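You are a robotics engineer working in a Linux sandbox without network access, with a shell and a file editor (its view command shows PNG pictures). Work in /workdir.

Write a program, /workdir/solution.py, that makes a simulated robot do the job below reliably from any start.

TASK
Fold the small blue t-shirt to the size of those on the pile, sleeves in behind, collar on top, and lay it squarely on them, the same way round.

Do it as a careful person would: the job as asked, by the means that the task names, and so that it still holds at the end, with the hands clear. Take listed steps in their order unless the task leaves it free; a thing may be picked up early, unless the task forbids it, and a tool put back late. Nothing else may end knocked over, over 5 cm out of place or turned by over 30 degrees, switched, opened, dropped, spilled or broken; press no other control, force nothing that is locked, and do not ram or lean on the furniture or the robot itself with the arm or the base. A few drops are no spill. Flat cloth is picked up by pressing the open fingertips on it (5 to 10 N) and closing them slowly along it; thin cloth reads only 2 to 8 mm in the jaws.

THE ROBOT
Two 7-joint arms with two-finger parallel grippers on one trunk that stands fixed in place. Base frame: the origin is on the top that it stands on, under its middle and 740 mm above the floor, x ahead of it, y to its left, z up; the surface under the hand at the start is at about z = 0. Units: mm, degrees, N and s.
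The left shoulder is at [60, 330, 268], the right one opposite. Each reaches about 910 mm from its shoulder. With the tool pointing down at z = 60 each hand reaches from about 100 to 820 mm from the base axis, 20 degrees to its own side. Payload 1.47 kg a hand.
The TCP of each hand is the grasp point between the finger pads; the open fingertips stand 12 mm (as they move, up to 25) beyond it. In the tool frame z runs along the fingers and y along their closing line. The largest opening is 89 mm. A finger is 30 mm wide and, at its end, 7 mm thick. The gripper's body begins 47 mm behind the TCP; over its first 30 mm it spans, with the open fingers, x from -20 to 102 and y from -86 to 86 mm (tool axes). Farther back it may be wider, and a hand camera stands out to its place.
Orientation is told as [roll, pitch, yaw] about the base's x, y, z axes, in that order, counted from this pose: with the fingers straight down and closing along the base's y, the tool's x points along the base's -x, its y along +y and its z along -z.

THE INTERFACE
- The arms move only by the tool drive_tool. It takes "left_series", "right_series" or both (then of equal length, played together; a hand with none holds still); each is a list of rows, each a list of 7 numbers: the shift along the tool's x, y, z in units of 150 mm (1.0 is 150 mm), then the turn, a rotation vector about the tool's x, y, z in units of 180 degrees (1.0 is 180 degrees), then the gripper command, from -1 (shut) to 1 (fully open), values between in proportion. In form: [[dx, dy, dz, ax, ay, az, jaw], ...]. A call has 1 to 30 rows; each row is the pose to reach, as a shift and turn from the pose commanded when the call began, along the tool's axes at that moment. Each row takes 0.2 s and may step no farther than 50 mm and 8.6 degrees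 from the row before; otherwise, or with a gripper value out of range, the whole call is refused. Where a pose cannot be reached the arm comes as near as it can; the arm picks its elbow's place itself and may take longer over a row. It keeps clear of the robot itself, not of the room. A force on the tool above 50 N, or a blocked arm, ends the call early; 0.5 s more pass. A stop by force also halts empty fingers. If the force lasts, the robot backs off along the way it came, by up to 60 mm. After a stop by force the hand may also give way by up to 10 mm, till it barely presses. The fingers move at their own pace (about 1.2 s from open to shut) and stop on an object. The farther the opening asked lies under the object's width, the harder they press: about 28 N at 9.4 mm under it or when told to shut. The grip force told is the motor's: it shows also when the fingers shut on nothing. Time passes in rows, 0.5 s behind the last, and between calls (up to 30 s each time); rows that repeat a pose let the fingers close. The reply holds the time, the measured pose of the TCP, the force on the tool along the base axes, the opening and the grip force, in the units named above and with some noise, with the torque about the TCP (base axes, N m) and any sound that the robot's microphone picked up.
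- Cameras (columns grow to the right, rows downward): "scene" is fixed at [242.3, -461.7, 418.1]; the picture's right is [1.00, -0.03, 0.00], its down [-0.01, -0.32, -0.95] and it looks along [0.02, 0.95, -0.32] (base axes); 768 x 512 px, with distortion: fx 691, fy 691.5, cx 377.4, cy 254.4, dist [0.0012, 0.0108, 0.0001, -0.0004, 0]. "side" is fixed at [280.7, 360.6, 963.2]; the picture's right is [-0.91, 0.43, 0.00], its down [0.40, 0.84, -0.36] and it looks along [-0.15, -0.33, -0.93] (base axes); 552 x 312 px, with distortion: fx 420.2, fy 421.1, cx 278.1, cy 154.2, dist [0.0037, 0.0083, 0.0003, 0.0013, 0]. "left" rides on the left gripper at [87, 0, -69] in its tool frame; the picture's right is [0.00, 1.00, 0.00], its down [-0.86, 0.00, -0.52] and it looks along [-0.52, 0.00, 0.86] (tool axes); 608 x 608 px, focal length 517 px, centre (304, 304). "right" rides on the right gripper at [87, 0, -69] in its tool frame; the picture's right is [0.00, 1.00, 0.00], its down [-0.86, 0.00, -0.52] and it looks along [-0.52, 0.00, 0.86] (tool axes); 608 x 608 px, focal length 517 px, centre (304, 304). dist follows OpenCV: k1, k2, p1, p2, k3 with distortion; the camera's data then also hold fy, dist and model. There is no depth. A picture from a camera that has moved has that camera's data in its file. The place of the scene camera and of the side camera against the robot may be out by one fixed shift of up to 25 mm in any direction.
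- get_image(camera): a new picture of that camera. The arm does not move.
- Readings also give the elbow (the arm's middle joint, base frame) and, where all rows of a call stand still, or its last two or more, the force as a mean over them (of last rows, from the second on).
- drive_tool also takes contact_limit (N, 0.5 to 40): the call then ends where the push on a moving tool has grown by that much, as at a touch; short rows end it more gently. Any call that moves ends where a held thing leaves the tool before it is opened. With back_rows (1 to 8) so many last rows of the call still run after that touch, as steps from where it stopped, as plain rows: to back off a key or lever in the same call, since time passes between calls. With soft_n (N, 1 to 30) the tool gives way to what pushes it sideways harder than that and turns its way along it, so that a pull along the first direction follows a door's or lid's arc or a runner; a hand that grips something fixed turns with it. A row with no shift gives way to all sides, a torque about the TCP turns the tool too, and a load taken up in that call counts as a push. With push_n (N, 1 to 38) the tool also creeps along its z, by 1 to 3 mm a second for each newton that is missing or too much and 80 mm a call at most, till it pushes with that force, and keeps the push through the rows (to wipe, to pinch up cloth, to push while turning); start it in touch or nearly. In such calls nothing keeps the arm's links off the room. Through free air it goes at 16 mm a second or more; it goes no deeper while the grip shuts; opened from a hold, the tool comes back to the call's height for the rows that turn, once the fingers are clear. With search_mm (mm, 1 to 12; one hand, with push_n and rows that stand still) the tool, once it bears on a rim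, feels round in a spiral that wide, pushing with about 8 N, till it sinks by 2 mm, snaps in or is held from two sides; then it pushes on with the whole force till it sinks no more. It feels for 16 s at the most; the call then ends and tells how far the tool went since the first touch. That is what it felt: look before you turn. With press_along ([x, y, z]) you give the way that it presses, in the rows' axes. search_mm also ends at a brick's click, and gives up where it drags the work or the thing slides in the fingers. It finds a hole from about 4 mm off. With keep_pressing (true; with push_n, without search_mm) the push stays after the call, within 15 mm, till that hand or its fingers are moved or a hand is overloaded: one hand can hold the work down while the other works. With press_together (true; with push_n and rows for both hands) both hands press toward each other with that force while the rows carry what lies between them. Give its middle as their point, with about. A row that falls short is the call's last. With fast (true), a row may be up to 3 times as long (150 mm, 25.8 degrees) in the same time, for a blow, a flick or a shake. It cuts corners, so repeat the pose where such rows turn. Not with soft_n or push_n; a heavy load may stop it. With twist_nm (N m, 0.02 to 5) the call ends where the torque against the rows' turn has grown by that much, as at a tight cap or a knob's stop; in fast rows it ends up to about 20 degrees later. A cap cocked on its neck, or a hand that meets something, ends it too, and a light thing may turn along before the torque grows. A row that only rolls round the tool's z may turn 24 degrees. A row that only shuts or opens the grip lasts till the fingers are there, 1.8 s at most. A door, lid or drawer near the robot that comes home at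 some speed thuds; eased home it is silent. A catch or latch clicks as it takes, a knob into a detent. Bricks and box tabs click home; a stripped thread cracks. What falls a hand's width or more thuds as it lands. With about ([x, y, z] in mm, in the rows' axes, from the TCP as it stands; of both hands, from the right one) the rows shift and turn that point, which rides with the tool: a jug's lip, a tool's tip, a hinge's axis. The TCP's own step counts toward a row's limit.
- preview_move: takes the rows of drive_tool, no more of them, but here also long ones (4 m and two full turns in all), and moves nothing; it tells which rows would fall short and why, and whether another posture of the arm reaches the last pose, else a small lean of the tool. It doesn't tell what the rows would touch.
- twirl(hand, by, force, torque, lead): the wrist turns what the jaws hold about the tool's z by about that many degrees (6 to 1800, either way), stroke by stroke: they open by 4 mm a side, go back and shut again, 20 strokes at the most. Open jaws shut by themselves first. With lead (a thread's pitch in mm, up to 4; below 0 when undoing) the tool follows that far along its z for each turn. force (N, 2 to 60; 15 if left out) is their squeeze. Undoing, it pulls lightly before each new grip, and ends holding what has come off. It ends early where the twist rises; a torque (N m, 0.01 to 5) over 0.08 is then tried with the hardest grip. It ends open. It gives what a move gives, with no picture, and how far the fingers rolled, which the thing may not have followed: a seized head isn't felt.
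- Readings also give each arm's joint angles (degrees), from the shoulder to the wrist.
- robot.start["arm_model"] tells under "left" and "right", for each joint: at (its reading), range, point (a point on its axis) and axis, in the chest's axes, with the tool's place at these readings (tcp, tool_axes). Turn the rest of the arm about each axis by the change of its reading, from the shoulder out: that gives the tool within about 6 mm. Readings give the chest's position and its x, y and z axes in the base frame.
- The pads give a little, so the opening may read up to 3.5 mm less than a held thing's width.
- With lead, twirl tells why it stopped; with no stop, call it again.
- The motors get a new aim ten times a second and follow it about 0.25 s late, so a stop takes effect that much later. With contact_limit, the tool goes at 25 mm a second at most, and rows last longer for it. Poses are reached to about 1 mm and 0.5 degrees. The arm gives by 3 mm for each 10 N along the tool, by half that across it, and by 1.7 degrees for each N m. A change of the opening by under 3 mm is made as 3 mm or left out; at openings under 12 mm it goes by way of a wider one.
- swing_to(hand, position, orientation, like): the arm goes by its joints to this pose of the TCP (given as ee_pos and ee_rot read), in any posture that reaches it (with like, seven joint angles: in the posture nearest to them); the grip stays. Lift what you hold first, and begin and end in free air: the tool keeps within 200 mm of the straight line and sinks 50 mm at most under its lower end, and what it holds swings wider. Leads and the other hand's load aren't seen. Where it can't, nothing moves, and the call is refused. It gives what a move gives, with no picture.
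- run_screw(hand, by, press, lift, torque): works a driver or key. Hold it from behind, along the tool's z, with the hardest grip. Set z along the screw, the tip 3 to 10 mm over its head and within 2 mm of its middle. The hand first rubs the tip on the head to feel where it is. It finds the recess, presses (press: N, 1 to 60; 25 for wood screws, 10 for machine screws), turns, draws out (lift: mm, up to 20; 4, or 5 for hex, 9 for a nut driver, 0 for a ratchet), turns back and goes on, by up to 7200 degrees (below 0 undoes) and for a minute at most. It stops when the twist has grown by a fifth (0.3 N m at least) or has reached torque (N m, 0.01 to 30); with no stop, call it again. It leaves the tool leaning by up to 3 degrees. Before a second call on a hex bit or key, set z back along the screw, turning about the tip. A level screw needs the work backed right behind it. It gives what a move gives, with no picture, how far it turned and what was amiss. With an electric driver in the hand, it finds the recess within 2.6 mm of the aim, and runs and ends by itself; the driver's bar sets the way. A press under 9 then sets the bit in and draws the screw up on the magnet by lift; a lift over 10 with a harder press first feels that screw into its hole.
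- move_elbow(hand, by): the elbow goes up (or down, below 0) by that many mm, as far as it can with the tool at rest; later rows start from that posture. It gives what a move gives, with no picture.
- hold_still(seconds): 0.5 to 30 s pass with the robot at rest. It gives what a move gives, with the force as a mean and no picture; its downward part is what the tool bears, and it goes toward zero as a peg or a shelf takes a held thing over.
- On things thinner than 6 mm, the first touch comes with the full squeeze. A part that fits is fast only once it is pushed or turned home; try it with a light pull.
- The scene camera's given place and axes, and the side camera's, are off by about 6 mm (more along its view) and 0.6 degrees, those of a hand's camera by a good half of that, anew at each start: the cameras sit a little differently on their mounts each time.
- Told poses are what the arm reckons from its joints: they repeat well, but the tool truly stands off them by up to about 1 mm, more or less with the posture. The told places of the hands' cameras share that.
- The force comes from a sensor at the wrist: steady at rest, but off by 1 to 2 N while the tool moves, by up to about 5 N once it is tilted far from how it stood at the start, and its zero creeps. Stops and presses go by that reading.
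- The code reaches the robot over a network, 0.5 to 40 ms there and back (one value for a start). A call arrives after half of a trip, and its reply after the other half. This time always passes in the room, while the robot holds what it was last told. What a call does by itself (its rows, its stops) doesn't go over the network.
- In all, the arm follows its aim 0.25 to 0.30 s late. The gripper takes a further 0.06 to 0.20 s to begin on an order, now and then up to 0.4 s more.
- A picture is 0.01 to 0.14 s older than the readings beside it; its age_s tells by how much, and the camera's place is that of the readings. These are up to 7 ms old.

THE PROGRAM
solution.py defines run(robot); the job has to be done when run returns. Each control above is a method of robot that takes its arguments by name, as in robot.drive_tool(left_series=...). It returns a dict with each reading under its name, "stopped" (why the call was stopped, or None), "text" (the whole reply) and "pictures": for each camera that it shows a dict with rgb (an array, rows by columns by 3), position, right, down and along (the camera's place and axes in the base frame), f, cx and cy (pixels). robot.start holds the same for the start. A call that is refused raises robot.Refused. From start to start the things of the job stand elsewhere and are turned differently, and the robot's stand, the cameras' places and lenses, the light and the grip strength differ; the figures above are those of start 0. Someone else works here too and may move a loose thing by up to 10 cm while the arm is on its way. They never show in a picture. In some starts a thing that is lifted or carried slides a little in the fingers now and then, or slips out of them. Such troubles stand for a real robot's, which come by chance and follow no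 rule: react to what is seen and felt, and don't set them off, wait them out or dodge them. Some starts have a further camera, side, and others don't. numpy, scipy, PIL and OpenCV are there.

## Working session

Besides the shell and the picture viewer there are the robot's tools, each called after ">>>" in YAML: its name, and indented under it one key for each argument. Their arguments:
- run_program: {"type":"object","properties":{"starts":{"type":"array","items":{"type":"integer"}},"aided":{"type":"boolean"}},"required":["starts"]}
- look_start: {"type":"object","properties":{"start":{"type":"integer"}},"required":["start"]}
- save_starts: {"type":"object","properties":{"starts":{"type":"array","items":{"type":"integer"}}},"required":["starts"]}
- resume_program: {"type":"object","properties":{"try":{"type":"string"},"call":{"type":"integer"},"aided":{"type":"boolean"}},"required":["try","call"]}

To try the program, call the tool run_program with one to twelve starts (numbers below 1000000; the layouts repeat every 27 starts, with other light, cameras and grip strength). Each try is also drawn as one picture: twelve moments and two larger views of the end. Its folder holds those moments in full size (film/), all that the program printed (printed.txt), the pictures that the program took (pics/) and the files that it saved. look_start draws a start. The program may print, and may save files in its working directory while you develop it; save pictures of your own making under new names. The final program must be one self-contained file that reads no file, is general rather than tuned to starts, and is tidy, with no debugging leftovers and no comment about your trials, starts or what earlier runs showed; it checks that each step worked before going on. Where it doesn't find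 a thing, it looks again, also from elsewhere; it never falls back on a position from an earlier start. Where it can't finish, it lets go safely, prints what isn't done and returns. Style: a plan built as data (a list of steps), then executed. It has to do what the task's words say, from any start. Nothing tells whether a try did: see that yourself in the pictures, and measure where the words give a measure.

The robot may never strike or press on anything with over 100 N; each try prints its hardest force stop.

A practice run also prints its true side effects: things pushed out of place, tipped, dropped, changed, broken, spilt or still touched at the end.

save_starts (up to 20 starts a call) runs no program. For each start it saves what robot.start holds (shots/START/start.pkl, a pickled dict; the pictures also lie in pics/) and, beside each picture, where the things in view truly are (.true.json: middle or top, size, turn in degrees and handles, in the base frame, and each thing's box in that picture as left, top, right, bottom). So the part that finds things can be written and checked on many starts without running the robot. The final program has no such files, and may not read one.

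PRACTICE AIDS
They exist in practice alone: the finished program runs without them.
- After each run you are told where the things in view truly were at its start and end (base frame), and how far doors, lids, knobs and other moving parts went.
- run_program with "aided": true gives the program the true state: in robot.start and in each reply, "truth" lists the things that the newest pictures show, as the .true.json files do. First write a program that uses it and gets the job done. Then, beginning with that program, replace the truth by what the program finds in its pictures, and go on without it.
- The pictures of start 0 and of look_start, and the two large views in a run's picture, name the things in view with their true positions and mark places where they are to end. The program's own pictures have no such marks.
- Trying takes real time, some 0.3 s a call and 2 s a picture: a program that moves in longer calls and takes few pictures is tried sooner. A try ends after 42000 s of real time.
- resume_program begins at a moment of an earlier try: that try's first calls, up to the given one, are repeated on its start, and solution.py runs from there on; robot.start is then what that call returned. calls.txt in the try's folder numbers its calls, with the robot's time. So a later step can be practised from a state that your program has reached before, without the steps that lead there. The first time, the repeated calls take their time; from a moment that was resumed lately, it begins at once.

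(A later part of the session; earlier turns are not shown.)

View /workdir/tmp/scene.png

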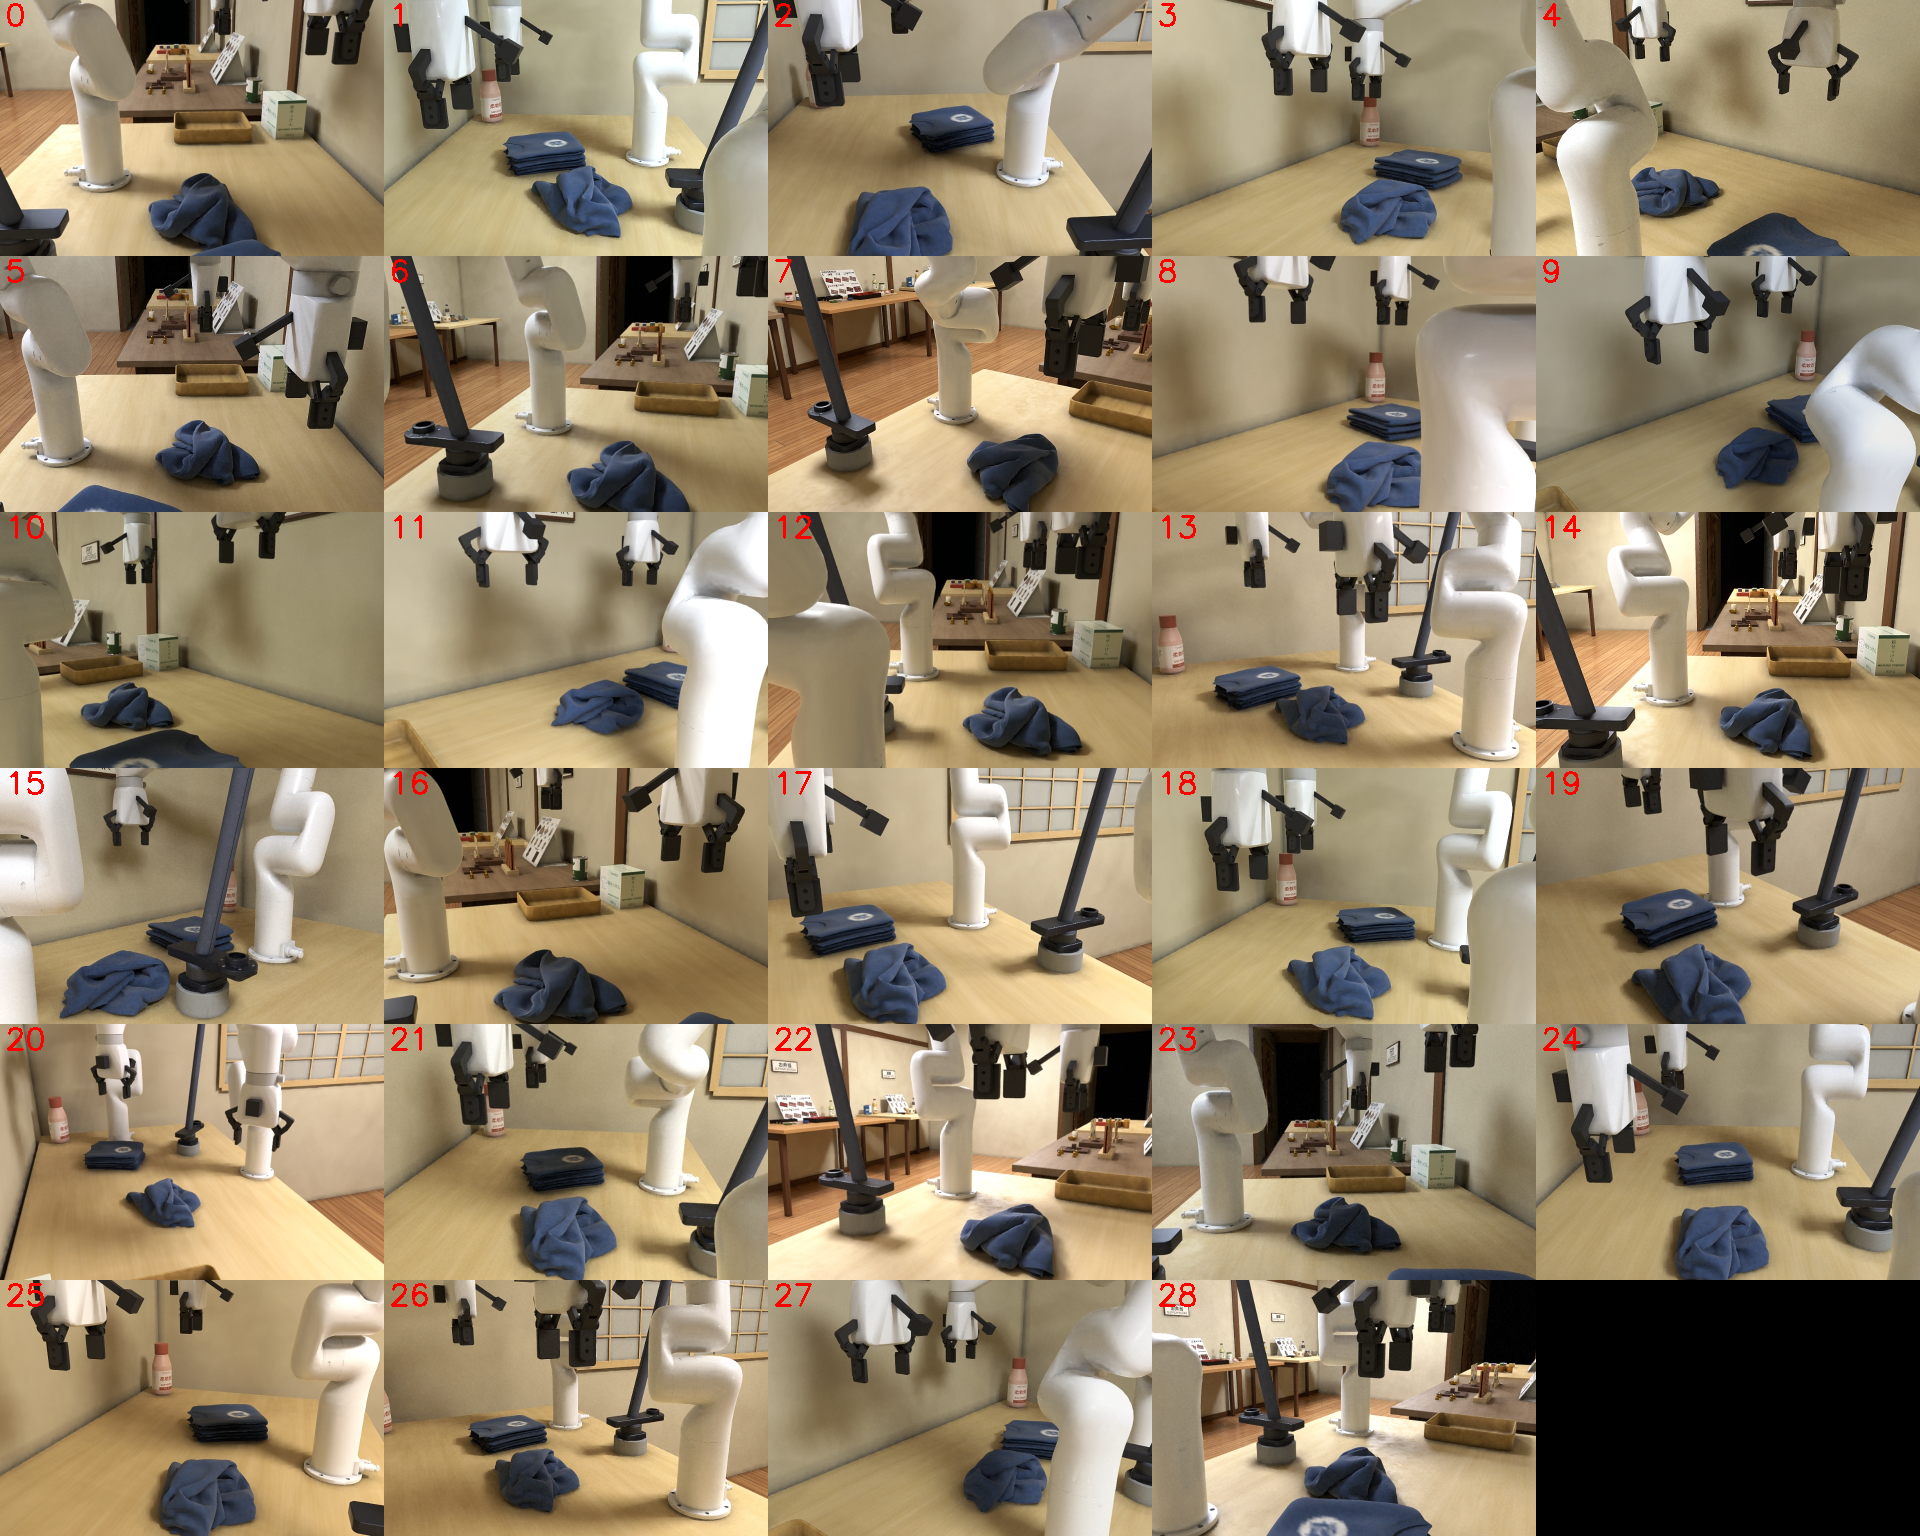

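View /workdir/tmp/side.png

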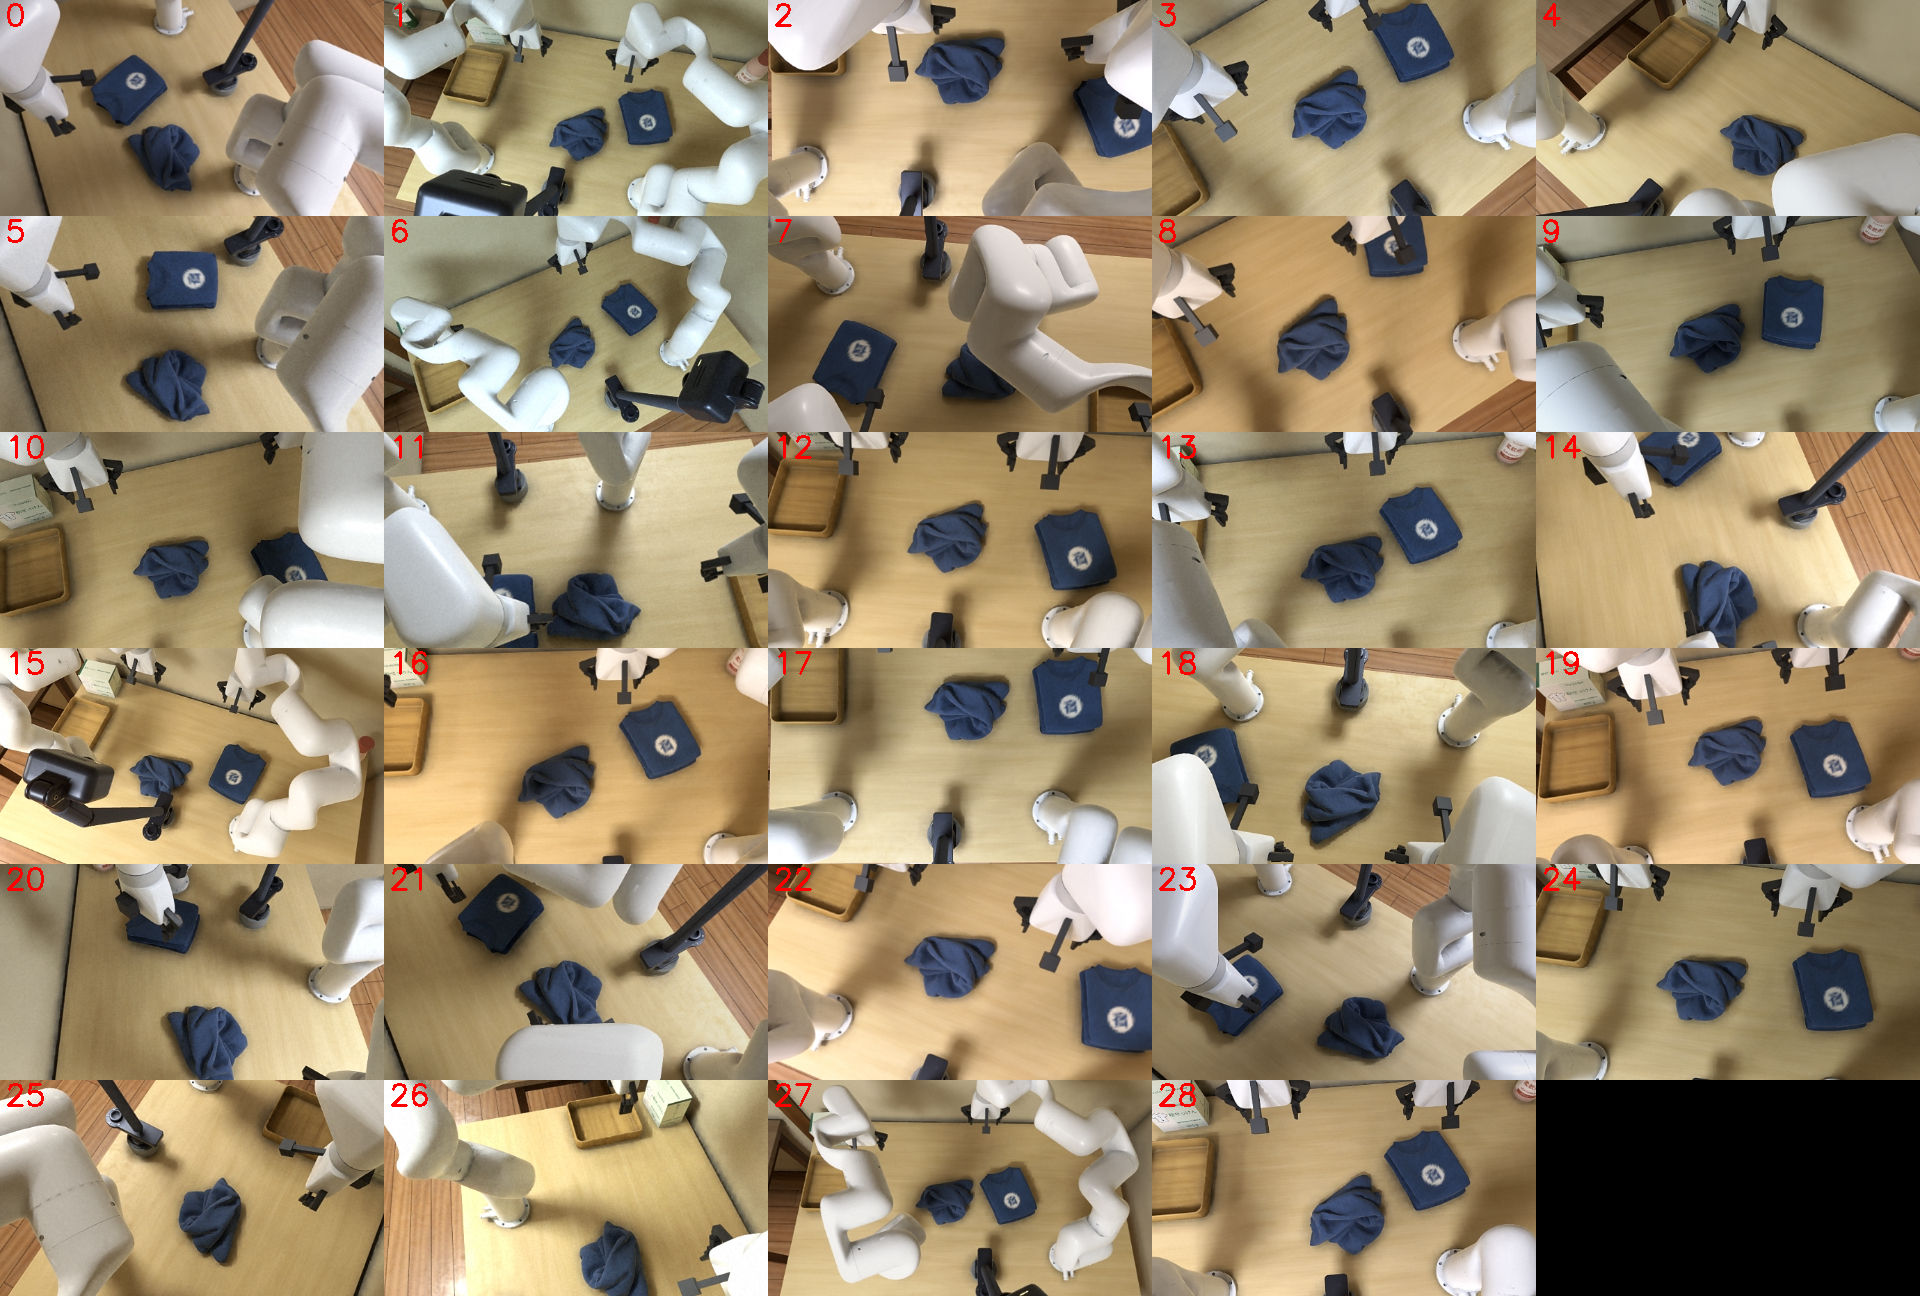

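```bash
cd /workdir; python3 -c "
import pickle,json,glob,numpy as np,cv2
for i in range(27):
    T=json.load(open(glob.glob(f'shots/{i}/pics/*scene.true.json')[0]))['things']
    t=T[0];c=np.array(t['centre']);n=np.array(t['neck'])-c
    a=np.arctan2(n[1],n[0]);R=np.array([[np.cos(a),np.sin(a),0],[-np.sin(a),np.cos(a),0],[0,0,1]])
    print(i,round(np.degrees(a)),np.round(R@n),np.round((np.array(t['own_corners'])-c*[1,1,0])@R.T).tolist())
    names=set()
    for f in glob.glob(f'shots/{i}/pics/*.true.json'):
        for t in json.load(open(f))['things']:
            if 'shirt' not in t['name']: names.add((t['name'],tuple(t['centre'])))
    print('     ',names)
"
```

```text
0 87 [115.   0. -25.] [[-7.0, -17.0, 1.0], [51.0, 16.0, 1.0], [88.0, 37.0, 5.0], [-73.0, -66.0, 1.0]]
      {('clothes basket', (354.0, 660.0, 25.0)), ('washing powder box', (599.0, 670.0, 65.0))}
1 108 [115.   0. -25.] [[-7.0, -18.0, 1.0], [51.0, 16.0, 1.0], [87.0, 38.0, 5.0], [-74.0, -65.0, 1.0]]
      {('clothes basket', (404.0, 460.0, 25.0)), ('washing powder box', (649.0, 470.0, 65.0))}
2 79 [115.   0. -25.] [[-7.0, -18.0, 1.0], [51.0, 16.0, 1.0], [87.0, 37.0, 5.0], [-73.0, -65.0, 1.0]]
      set()
3 74 [115.   0. -25.] [[-7.0, -18.0, 1.0], [51.0, 16.0, 1.0], [87.0, 38.0, 5.0], [-73.0, -66.0, 1.0]]
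      {('clothes basket', (454.0, 510.0, 25.0))}
4 92 [115.  -0. -25.] [[-7.0, -18.0, 1.0], [51.0, 16.0, 1.0], [88.0, 37.0, 5.0], [-74.0, -66.0, 1.0]]
      set()
5 104 [115.  -0. -25.] [[-7.0, -17.0, 1.0], [51.0, 16.0, 1.0], [87.0, 38.0, 5.0], [-74.0, -64.0, 1.0]]
      {('clothes basket', (454.0, 760.0, 25.0))}
6 100 [116.  -0. -25.] [[-7.0, -17.0, 1.0], [52.0, 16.0, 1.0], [88.0, 37.0, 5.0], [-73.0, -65.0, 1.0]]
      {('clothes basket', (404.0, 610.0, 25.0)), ('washing powder box', (649.0, 620.0, 65.0))}
7 79 [115.   0. -25.] [[-7.0, -18.0, 1.0], [51.0, 16.0, 1.0], [87.0, 37.0, 5.0], [-74.0, -66.0, 1.0]]
      {('clothes basket', (454.0, 610.0, 25.0)), ('washing powder box', (699.0, 620.0, 65.0))}
8 85 [115.  -0. -25.] [[-6.0, -18.0, 1.0], [51.0, 16.0, 1.0], [87.0, 38.0, 5.0], [-74.0, -66.0, 1.0]]
      {('clothes basket', (454.0, 510.0, 25.0))}
9 89 [115.  -0. -25.] [[-8.0, -17.0, 1.0], [51.0, 16.0, 1.0], [87.0, 38.0, 5.0], [-74.0, -65.0, 1.0]]
      {('clothes basket', (454.0, 660.0, 25.0))}
10 67 [115.  -0. -25.] [[-6.0, -18.0, 1.0], [51.0, 16.0, 1.0], [87.0, 37.0, 5.0], [-73.0, -66.0, 1.0]]
      {('clothes basket', (454.0, 310.0, 25.0))}
11 67 [116.   0. -25.] [[-6.0, -18.0, 1.0], [51.0, 16.0, 1.0], [87.0, 38.0, 5.0], [-73.0, -65.0, 1.0]]
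      {('clothes basket', (454.0, 710.0, 25.0))}
12 99 [115.  -0. -25.] [[-7.0, -17.0, 1.0], [51.0, 16.0, 1.0], [87.0, 38.0, 5.0], [-73.0, -65.0, 1.0]]
      {('clothes basket', (404.0, 460.0, 25.0))}
13 79 [115.   0. -25.] [[-7.0, -18.0, 1.0], [51.0, 17.0, 1.0], [86.0, 38.0, 5.0], [-73.0, -66.0, 1.0]]
      {('clothes basket', (454.0, 610.0, 25.0))}
14 76 [114.   0. -25.] [[-8.0, -18.0, 1.0], [51.0, 16.0, 1.0], [86.0, 38.0, 5.0], [-74.0, -66.0, 1.0]]
      {('clothes basket', (454.0, 610.0, 25.0))}
15 83 [115.  -0. -25.] [[-7.0, -18.0, 1.0], [51.0, 16.0, 1.0], [87.0, 38.0, 5.0], [-73.0, -66.0, 1.0]]
      {('washing powder box', (499.0, 520.0, 65.0))}
16 98 [115.  -0. -25.] [[-8.0, -18.0, 1.0], [51.0, 16.0, 1.0], [87.0, 37.0, 5.0], [-74.0, -66.0, 1.0]]
      {('washing powder box', (699.0, 670.0, 65.0)), ('clothes basket', (454.0, 660.0, 25.0))}
17 75 [114.  -0. -25.] [[-8.0, -18.0, 1.0], [51.0, 16.0, 1.0], [86.0, 38.0, 5.0], [-74.0, -66.0, 1.0]]
      {('clothes basket', (454.0, 410.0, 25.0))}
18 114 [115.  -0. -25.] [[-7.0, -18.0, 1.0], [51.0, 16.0, 1.0], [87.0, 38.0, 5.0], [-73.0, -66.0, 1.0]]
      {('clothes basket', (454.0, 510.0, 25.0))}
19 83 [115.  -0. -25.] [[-7.0, -18.0, 1.0], [51.0, 16.0, 1.0], [87.0, 38.0, 5.0], [-73.0, -67.0, 1.0]]
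      {('clothes basket', (404.0, 460.0, 25.0))}
20 52 [115.   0. -25.] [[-6.0, -18.0, 1.0], [51.0, 16.0, 1.0], [87.0, 38.0, 5.0], [-73.0, -66.0, 1.0]]
      set()
21 96 [115.  -0. -25.] [[-7.0, -17.0, 1.0], [51.0, 17.0, 1.0], [86.0, 38.0, 5.0], [-73.0, -66.0, 1.0]]
      {('clothes basket', (454.0, 410.0, 25.0))}
22 91 [115.  -0. -25.] [[-7.0, -17.0, 1.0], [51.0, 17.0, 1.0], [87.0, 38.0, 5.0], [-74.0, -65.0, 1.0]]
      {('clothes basket', (454.0, 510.0, 25.0))}
23 98 [115.  -0. -25.] [[-8.0, -18.0, 1.0], [51.0, 16.0, 1.0], [87.0, 37.0, 5.0], [-73.0, -67.0, 1.0]]
      {('washing powder box', (699.0, 670.0, 65.0)), ('clothes basket', (454.0, 660.0, 25.0))}
24 80 [115.  -0. -25.] [[-7.0, -18.0, 1.0], [51.0, 16.0, 1.0], [87.0, 37.0, 5.0], [-74.0, -66.0, 1.0]]
      {('washing powder box', (699.0, 520.0, 65.0)), ('clothes basket', (454.0, 510.0, 25.0))}
25 88 [114.   0. -25.] [[-7.0, -17.0, 1.0], [50.0, 17.0, 1.0], [87.0, 38.0, 5.0], [-74.0, -66.0, 1.0]]
      {('washing powder box', (699.0, 320.0, 65.0)), ('clothes basket', (454.0, 310.0, 25.0))}
26 69 [115.   0. -25.] [[-7.0, -18.0, 1.0], [51.0, 17.0, 1.0], [87.0, 38.0, 5.0], [-73.0, -65.0, 1.0]]
      {('clothes basket', (454.0, 610.0, 25.0)), ('washing powder box', (699.0, 620.0, 65.0))}
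```

>>> look_start:
  start: 24

```text
time_s: 0.0
left_ee_pos: [451.9, 204.2, 264.2]
left_ee_rot: [0.0, 0.0, 0.0]
left_ft_force: [0.0, 0.0, 0.0]
left_torque: [0.0, 0.0, 0.0]
left_opening: 88.8
left_gripper_force: 0.1
left_joint angles: [78.8, -22.4, -53.4, 123.4, -18.8, 71.4, -146.2]
left_elbow: [84.9, 419.1, 551.0]
right_ee_pos: [435.0, -157.0, 283.3]
right_ee_rot: [-0.1, 0.0, 0.1]
right_ft_force: [0.0, 0.0, 0.0]
right_torque: [0.0, 0.0, 0.0]
right_opening: 88.8
right_gripper_force: 0.1
right_joint angles: [83.1, -21.1, -50.6, 120.4, -16.9, 74.1, -140.8]
right_elbow: [90.9, -409.0, 552.9]
chest position: [-0.1, -0.0, 268.0]
chest axes: [[1.0, -0.0002, 0.0], [0.0002, 1.0, 0.0], [0.0, 0.0, 1.0]]
pictures: runs/003_start24/pics/000_scene.png, runs/003_start24/pics/000_right.png, runs/003_start24/pics/000_left.png, runs/003_start24/pics/000_side.png
```

View /workdir/runs/003_start24/pics/000_side.png

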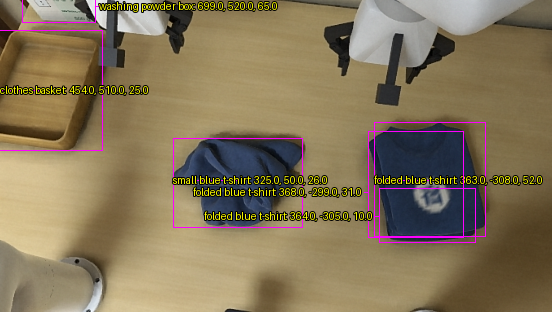

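View /workdir/runs/003_start24/pics/000_scene.png

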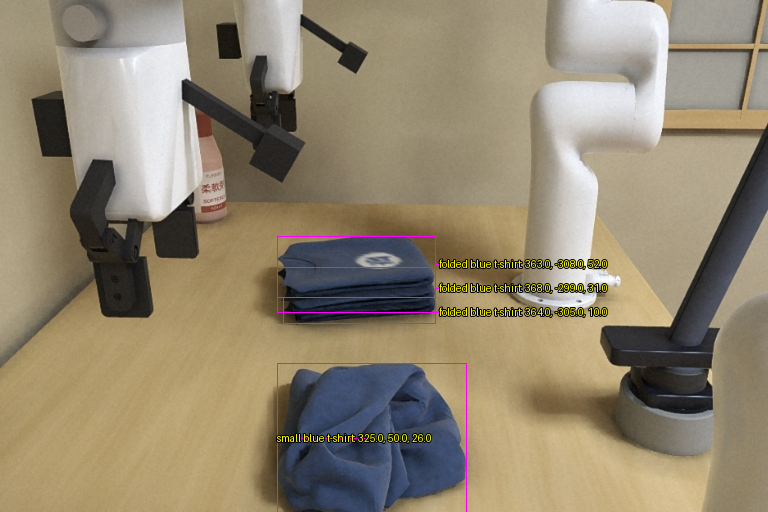

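```bash
cd /workdir; cat > lib0.py <<'EOF'
import time, pickle, json
import numpy as np, cv2
from scipy.spatial.transform import Rotation as Rot, Slerp

R0 = np.diag([-1.0, 1.0, -1.0])
CAM_POS = np.array([87.0, 0, -69])
def ori(roll=0, pitch=0, yaw=0):
    return Rot.from_euler('xyz', [roll, pitch, yaw], degrees=True).as_matrix() @ R0
def rpy(R):
    return Rot.from_matrix(R @ R0).as_euler('xyz', degrees=True)

class Rig:
    def __init__(s, robot):
        s.r = robot; s.last = robot.start; s.n = 0; s.t0 = time.time()
        s.p = {}; s.R = {}; s.jaw = {}
        for h in ('left', 'right'):
            s.sync(h); s.jaw[h] = 1.0 if s.last[h + '_opening'] > 80 else (-1.0 if s.last[h + '_opening'] < 12 else s.last[h + '_opening'] / 44.5 - 1)
    def sync(s, h):
        s.p[h] = np.array(s.last[h + '_ee_pos'], float); s.R[h] = ori(*s.last[h + '_ee_rot'])
    def log(s, tag=''):
        L = s.last
        print(f"[{time.time()-s.t0:6.0f}s t={L['time_s']:.1f}] {tag} stop={L['stopped']}", *[f"{h[0]}:{L[h+'_ee_pos']} {L[h+'_ee_rot']} F{L[h+'_ft_force']} o{L[h+'_opening']} g{L[h+'_gripper_force']}" for h in ('left', 'right')], flush=True)
    def play(s, paths, tag='', **kw):
        """paths: hand -> list of (p, R, jaw), one for each row"""
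        n = len(next(iter(paths.values())))
        for i in range(0, n, 30):
            args = {}
            for h, path in paths.items():
                rows = []
                for p, R, j in path[i:i + 30]:
                    rows.append([*(s.R[h].T @ (p - s.p[h]) / 150), *(Rot.from_matrix(s.R[h].T @ R).as_rotvec() / np.pi), float(j)])
                args[h + '_series'] = [[float(v) for v in r] for r in rows]
            s.last = s.r.drive_tool(**args, **kw)
            for h, path in paths.items():
                s.p[h], s.R[h], s.jaw[h] = path[i:i + 30][-1]
                if s.last['stopped'] or kw.get('push_n') or np.linalg.norm(s.p[h] - s.last[h + '_ee_pos']) > 4:
                    s.sync(h)
            s.log(tag)
            if s.last['stopped']: break
        return s.last
    def move(s, step=45, turn=8, hold=0, tag='', **kw):
        """left=[(p,R,jaw),...] way points; None keeps the value"""
        goals = {h: kw.pop(h) for h in ('left', 'right') if h in kw}
        goals = {h: (g if isinstance(g, list) else [g]) for h, g in goals.items()}
        cur = {h: (s.p[h], s.R[h], s.jaw[h]) for h in goals}
        paths = {h: [] for h in goals}
        for k in range(max(map(len, goals.values()))):
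            nxt = {}; n = 1
            for h, g in goals.items():
                w = g[min(k, len(g) - 1)]
                w = tuple(w) + (None,) * (3 - len(w))
                nxt[h] = (cur[h][0] if w[0] is None else np.array(w[0], float), cur[h][1] if w[1] is None else w[1], cur[h][2] if w[2] is None else w[2])
                n = max(n, int(np.ceil(np.linalg.norm(nxt[h][0] - cur[h][0]) / step)), int(np.ceil(np.degrees(Rot.from_matrix(cur[h][1].T @ nxt[h][1]).magnitude()) / turn)))
            for h in goals:
                rv = Rot.from_matrix(cur[h][1].T @ nxt[h][1]).as_rotvec()
                for i in range(1, n + 1):
                    f = i / n
                    paths[h].append((cur[h][0] + f * (nxt[h][0] - cur[h][0]), cur[h][1] @ Rot.from_rotvec(rv * f).as_matrix(), cur[h][2] + f * (nxt[h][2] - cur[h][2])))
            cur = nxt
        for h in goals: paths[h] += [paths[h][-1]] * hold
        return s.play(paths, tag=tag, **kw)
    def pic(s, cam, name=None):
        rep = s.r.get_image(camera=cam)
        P = rep['pictures'][cam]; s.n += 1
        name = name or f'{s.n:03d}_{cam}'
        pickle.dump(dict(P, truth=rep.get('truth')), open(f'v_{name}.pkl', 'wb'))
        print(f'[{time.time()-s.t0:6.0f}s] pic', name, flush=True)
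        return P
    def truth(s):
        for t in s.last.get('truth') or []:
            if t['name'].startswith('small'): return t
def cam_pose(pos, yaw=0, tilt=0):
    """tool pose that puts the hand camera at pos looking down, tilted ahead by tilt"""
    R = ori(0, 31.1 - tilt, yaw)
    return np.array(pos, float) - R @ CAM_POS, R
EOF
cat > mk.sh <<'EOF'
#!/bin/bash
cat lib0.py "$1" > solution.py
EOF
chmod +x mk.sh
cat > e1.py <<'EOF'

def run(robot):
    g = Rig(robot)
    print(robot.start.get('truth'))
    g.move(right=cam_pose([363, -308, 420]), left=cam_pose([325, 50, 400]), tag='look')
    print(g.last['text']); print(g.last.keys(), list(g.last['pictures']))
    g.pic('right'); g.pic('left')
    g.move(right=cam_pose([363, -308, 650]), left=cam_pose([380, 100, 700]), tag='look')
    g.pic('right'); g.pic('left')
    g.move(left=([325, 50, 200], ori(0,0,0), 0.2), right=([363,-308,300], ori()), tag='above')
    g.move(left=([325, 50, 90],), tag='above')
    g.move(left=([325, 50, 25],), step=10, contact_limit=5, tag='down')
    g.pic('left')
    g.move(left=(None, None, -1), hold=3, tag='shut')
    print(g.last['text'])
    g.move(left=([380, 50, 650],), step=40, hold=3, tag='lift')
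    print(g.last['text'])
    g.pic('scene'); g.pic('left')
EOF
./mk.sh e1.py
```

```text
(no output)
```

>>> run_program:
  starts: [24]
  aided: true

```text
start 24: the program ran to its end; ended at 17 s after 14 calls; force stops 0; side effects: wear tee is still touched; picture: runs/004_start24/film.png
truly, at the start (base frame, mm): small blue t-shirt middle [325.0, 50.0, 26.0], its own corners (two of the hem, then the upper outer ends) [[342.0, 40.0, 1.0], [318.0, 103.0, 1.0], [303.0, 142.0, 5.0], [378.0, -34.0, 1.0]], the middle of its top edge [344.0, 163.0, 1.0], 24% lying open; folded blue t-shirt middle [363.0, -308.0, 52.0], turned -77.0 degrees; folded blue t-shirt middle [368.0, -299.0, 31.0], turned -76.0 degrees; folded blue t-shirt middle [364.0, -305.0, 10.0], turned -79.0 degrees; clothes basket middle [454.0, 510.0, 25.0], turned -90.0 degrees; washing powder box middle [699.0, 520.0, 65.0], turned -85.0 degrees
truly, at the end (base frame, mm): small blue t-shirt middle [378.0, 43.0, 464.0], its own corners (two of the hem, then the upper outer ends) [[384.0, 9.0, 303.0], [395.0, 48.0, 303.0], [331.0, 70.0, 432.0], [452.0, 11.0, 424.0]], the middle of its top edge [382.0, 119.0, 436.0], 14% lying open; folded blue t-shirt middle [363.0, -308.0, 52.0], turned -77.0 degrees; folded blue t-shirt middle [368.0, -299.0, 31.0], turned -76.0 degrees; folded blue t-shirt middle [364.0, -305.0, 10.0], turned -79.0 degrees
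1] F[-0.1, 0.1, 0.5] o53.6 g0.0 r:[362.6, -307.3, 299.9] [0.2, 0.0, 0.1] F[0.3, -0.5, 0.2] o88.8 g0.1
[    67s t=10.7] down stop=stopped in row 7 (left hand): the force on the tool changed by as much as was asked; the commanded pose now lies on the row's line, as far along as the tool got l:[325.4, 49.4, 41.7] [0.0, 0.1, -0.1] F[-0.6, 0.2, 3.7] o53.6 g0.1 r:[362.6, -307.3, 299.9] [0.2, 0.1, 0.1] F[0.3, -0.4, 0.2] o88.8 g0.0
[    68s] pic 005_left
[   141s t=13.5] shut stop=None l:[326.0, 48.8, 43.1] [-0.1, 0.1, 0.0] F[0.3, 0.1, 6.2] o7.6 g17.8 r:[362.5, -307.3, 299.9] [0.2, 0.1, 0.1] F[0.3, -0.3, 0.2] o88.8 g0.1
time_s: 13.5
left_ee_pos: [326.0, 48.8, 43.1]
left_ee_rot: [-0.1, 0.1, 0.0]
left_ft_force: [0.3, 0.1, 6.2]
left_mean force: [0.05, 0.54, 5.73]
left_torque: [0.01, 0.0, 0.0]
left_opening: 7.6
left_gripper_force: 17.8
left_joint angles: [39.9, 5.5, 6.5, 146.2, -1.1, 28.3, -132.7]
left_elbow: [118.0, 274.0, 555.1]
right_ee_pos: [362.5, -307.3, 299.9]
right_ee_rot: [0.2, 0.1, 0.1]
right_ft_force: [0.3, -0.3, 0.2]
right_mean force: [0.27, -0.38, 0.17]
right_torque: [0.05, 0.05, 0.01]
right_opening: 88.8
right_gripper_force: 0.1
right_joint angles: [70.4, -55.1, -42.7, 133.5, -33.6, 92.4, -139.3]
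right_elbow: [20.1, -547.1, 467.1]
left joints allow a turn about the tool's z of: [40.0, -310.0]
chest position: [-0.1, -0.0, 268.0]
chest axes: [[1.0, 0.0, 0.0001], [0.0, 1.0, 0.0], [-0.0001, 0.0, 1.0]]
[   207s t=17.3] lift stop=None l:[371.8, 50.5, 571.7] [0.0, 0.2, -0.1] F[-0.2, 0.0, -0.3] o7.6 g17.4 r:[362.6, -307.4, 299.8] [0.2, 0.1, 0.1] F[0.4, -0.3, 0.2] o88.8 g0.0
time_s: 17.3
left_ee_pos: [371.8, 50.5, 571.7]
left_ee_rot: [0.0, 0.2, -0.1]
left_ft_force: [-0.2, 0.0, -0.3]
left_torque: [0.0, -0.02, -0.01]
left_opening: 7.6
left_gripper_force: 17.4
left_joint angles: [39.5, 21.6, 6.0, 23.3, -2.9, 135.2, -137.1]
left_elbow: [177.1, 225.9, 520.9]
left hand out of reach, approached as far as the arm can: row 15 (row 15: the arm is stretched; short by 39.0 mm and 0.0 degrees)
right_ee_pos: [362.6, -307.4, 299.8]
right_ee_rot: [0.2, 0.1, 0.1]
right_ft_force: [0.4, -0.3, 0.2]
right_torque: [0.05, 0.06, 0.0]
right_opening: 88.8
right_gripper_force: 0.0
right_joint angles: [70.3, -55.1, -42.7, 133.5, -33.6, 92.4, -139.3]
right_elbow: [20.1, -547.1, 467.1]
left joints allow a turn about the tool's z of: [40.0, -320.0]
chest position: [-0.1, -0.0, 268.0]
chest axes: [[1.0, 0.0, 0.0], [0.0, 1.0, 0.0], [0.0, 0.0, 1.0]]
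[   208s] pic 006_scene
[   210s] pic 007_left
```

```bash
cd /workdir; ls -R runs | tail -50
```

```text
film
film.png
pics
printed.txt
solution.py
v_001_right.pkl
v_002_left.pkl
v_003_right.pkl
v_004_left.pkl
v_005_left.pkl
v_006_scene.pkl
v_007_left.pkl

runs/004_start24/film:
00_0s.png
01_0s.png
02_7s.png
03_7s.png
04_7s.png
05_13s.png
06_13s.png
07_17s.png
08_17s.png
09_17s.png
10_17s.png
11_17s.png

runs/004_start24/pics:
000_left.json
000_left.png
000_right.json
000_right.png
000_scene.json
000_scene.png
000_side.json
000_side.png
002_right.json
002_right.png
003_left.json
003_left.png
005_right.json
005_right.png
006_left.json
006_left.png
011_left.json
011_left.png
015_scene.json
015_scene.png
016_left.json
016_left.png
```

```bash
cd /workdir; grep '^\[' runs/004_start24/printed.txt | cut -c1-250; cat runs/004_start24/calls.txt | cut -c1-200; head -c 1500 runs/004_start24/printed.txt
```

```text
[{'name': 'small blue t-shirt', 'centre': [325.0, 50.0, 26.0], 'corners': [[407.0, -57.0, 7.0], [377.0, 152.0, 8.0], [222.0, 104.0, 5.0], [250.0, -17.0, 31.0]], 'top_z': 73.0, 'own_corners': [[342.0, 40.0, 1.0], [318.0, 103.0, 1.0], [303.0, 142.0, 5.
[     3s t=1.6] look stop=None l:[363.9, 50.0, 295.5] [-0.1, 30.8, -0.1] F[0.4, 0.2, 0.8] o88.8 g0.1 r:[401.7, -308.4, 316.7] [0.0, 30.9, -0.2] F[0.4, -0.2, 0.3] o88.8 g0.0
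[     4s] pic 001_right
[     5s] pic 002_left
[     9s t=3.5] look stop=None l:[397.3, 81.6, 482.2] [-0.1, 31.0, -0.1] F[0.1, 0.4, 0.3] o88.8 g0.0 r:[401.9, -308.5, 480.7] [0.0, 31.0, -0.2] F[0.4, 0.2, 0.3] o88.8 g0.0
[     9s] pic 003_right
[    10s] pic 004_left
[    15s t=6.6] above stop=None l:[324.4, 50.0, 199.8] [0.1, 0.2, -0.1] F[0.2, 0.1, 0.3] o53.6 g0.0 r:[362.3, -307.3, 299.7] [0.2, 0.0, 0.1] F[0.2, -0.5, 0.2] o88.8 g0.2
[    20s t=7.7] above stop=None l:[325.3, 50.1, 90.0] [0.0, 0.2, -0.1] F[-0.1, 0.1, 0.5] o53.6 g0.0 r:[362.6, -307.3, 299.9] [0.2, 0.0, 0.1] F[0.3, -0.5, 0.2] o88.8 g0.1
[    67s t=10.7] down stop=stopped in row 7 (left hand): the force on the tool changed by as much as was asked; the commanded pose now lies on the row's line, as far along as the tool got l:[325.4, 49.4, 41.7] [0.0, 0.1, -0.1] F[-0.6, 0.2, 3.7] o53.6
[    68s] pic 005_left
[   141s t=13.5] shut stop=None l:[326.0, 48.8, 43.1] [-0.1, 0.1, 0.0] F[0.3, 0.1, 6.2] o7.6 g17.8 r:[362.5, -307.3, 299.9] [0.2, 0.1, 0.1] F[0.3, -0.3, 0.2] o88.8 g0.1
[   207s t=17.3] lift stop=None l:[371.8, 50.5, 571.7] [0.0, 0.2, -0.1] F[-0.2, 0.0, -0.3] o7.6 g17.4 r:[362.6, -307.4, 299.8] [0.2, 0.1, 0.1] F[0.4, -0.3, 0.2] o88.8 g0.0
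[   208s] pic 006_scene
[   210s] pic 007_left
1 1.6 s drive_tool
2 1.6 s get_image
3 1.6 s get_image
4 3.5 s drive_tool
5 3.5 s get_image
6 3.5 s get_image
7 6.6 s drive_tool
8 7.7 s drive_tool
9 10.7 s drive_tool
10 10.7 s get_image
11 13.5 s drive_tool
12 17.3 s drive_tool
13 17.3 s get_image
14 17.3 s get_image
[{'name': 'small blue t-shirt', 'centre': [325.0, 50.0, 26.0], 'corners': [[407.0, -57.0, 7.0], [377.0, 152.0, 8.0], [222.0, 104.0, 5.0], [250.0, -17.0, 31.0]], 'top_z': 73.0, 'own_corners': [[342.0, 40.0, 1.0], [318.0, 103.0, 1.0], [303.0, 142.0, 5.0], [378.0, -34.0, 1.0]], 'lies_open': 0.24, 'neck': [344.0, 163.0, 1.0]}, {'name': 'folded blue t-shirt', 'centre': [363.0, -308.0, 52.0], 'size': [189.0, 229.0, 21.0], 'yaw': -77.0, 'tilt': 0, 'foot_top_z': [42.0, 62.0]}, {'name': 'folded blue t-shirt', 'centre': [368.0, -299.0, 31.0], 'size': [189.0, 229.0, 21.0], 'yaw': -76.0, 'tilt': 0, 'foot_top_z': [18.0, 43.0]}, {'name': 'folded blue t-shirt', 'centre': [364.0, -305.0, 10.0], 'size': [189.0, 229.0, 21.0], 'yaw': -79.0, 'tilt': 0, 'foot_top_z': [-2.0, 22.0]}, {'name': 'clothes basket', 'centre': [454.0, 510.0, 25.0], 'size': [200.0, 250.0, 50.0], 'yaw': -90.0, 'tilt': 0, 'foot_top_z': [0.0, 50.0]}, {'name': 'washing powder box', 'centre': [699.0, 520.0, 65.0], 'size': [150.0, 95.0, 130.0], 'yaw': -85.0, 'tilt': 0, 'foot_top_z': [0.0, 130.0]}]
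[     3s t=1.6] look stop=None l:[363.9, 50.0, 295.5] [-0.1, 30.8, -0.1] F[0.4, 0.2, 0.8] o88.8 g0.1 r:[401.7, -308.4, 316.7] [0.0, 30.9, -0.2] F[0.4, -0.2, 0.3] o88.8 g0.0
time_s: 1.6
left_ee_pos: [363.9, 50.0, 295.5]
left_ee_rot: [-0.1, 30.8, -0.1]
left_ft_force: [0.4, 0.2, 0.8]
left_torque: [-0.02, -0.02, 0.01]
left_opening: 88.8
left_gripper_force: 0.1
left_joint angles: [84.0, 14.6, -58.7, 95.3, 24.9, 105.7, -156.4]
left_elbow: [1
```

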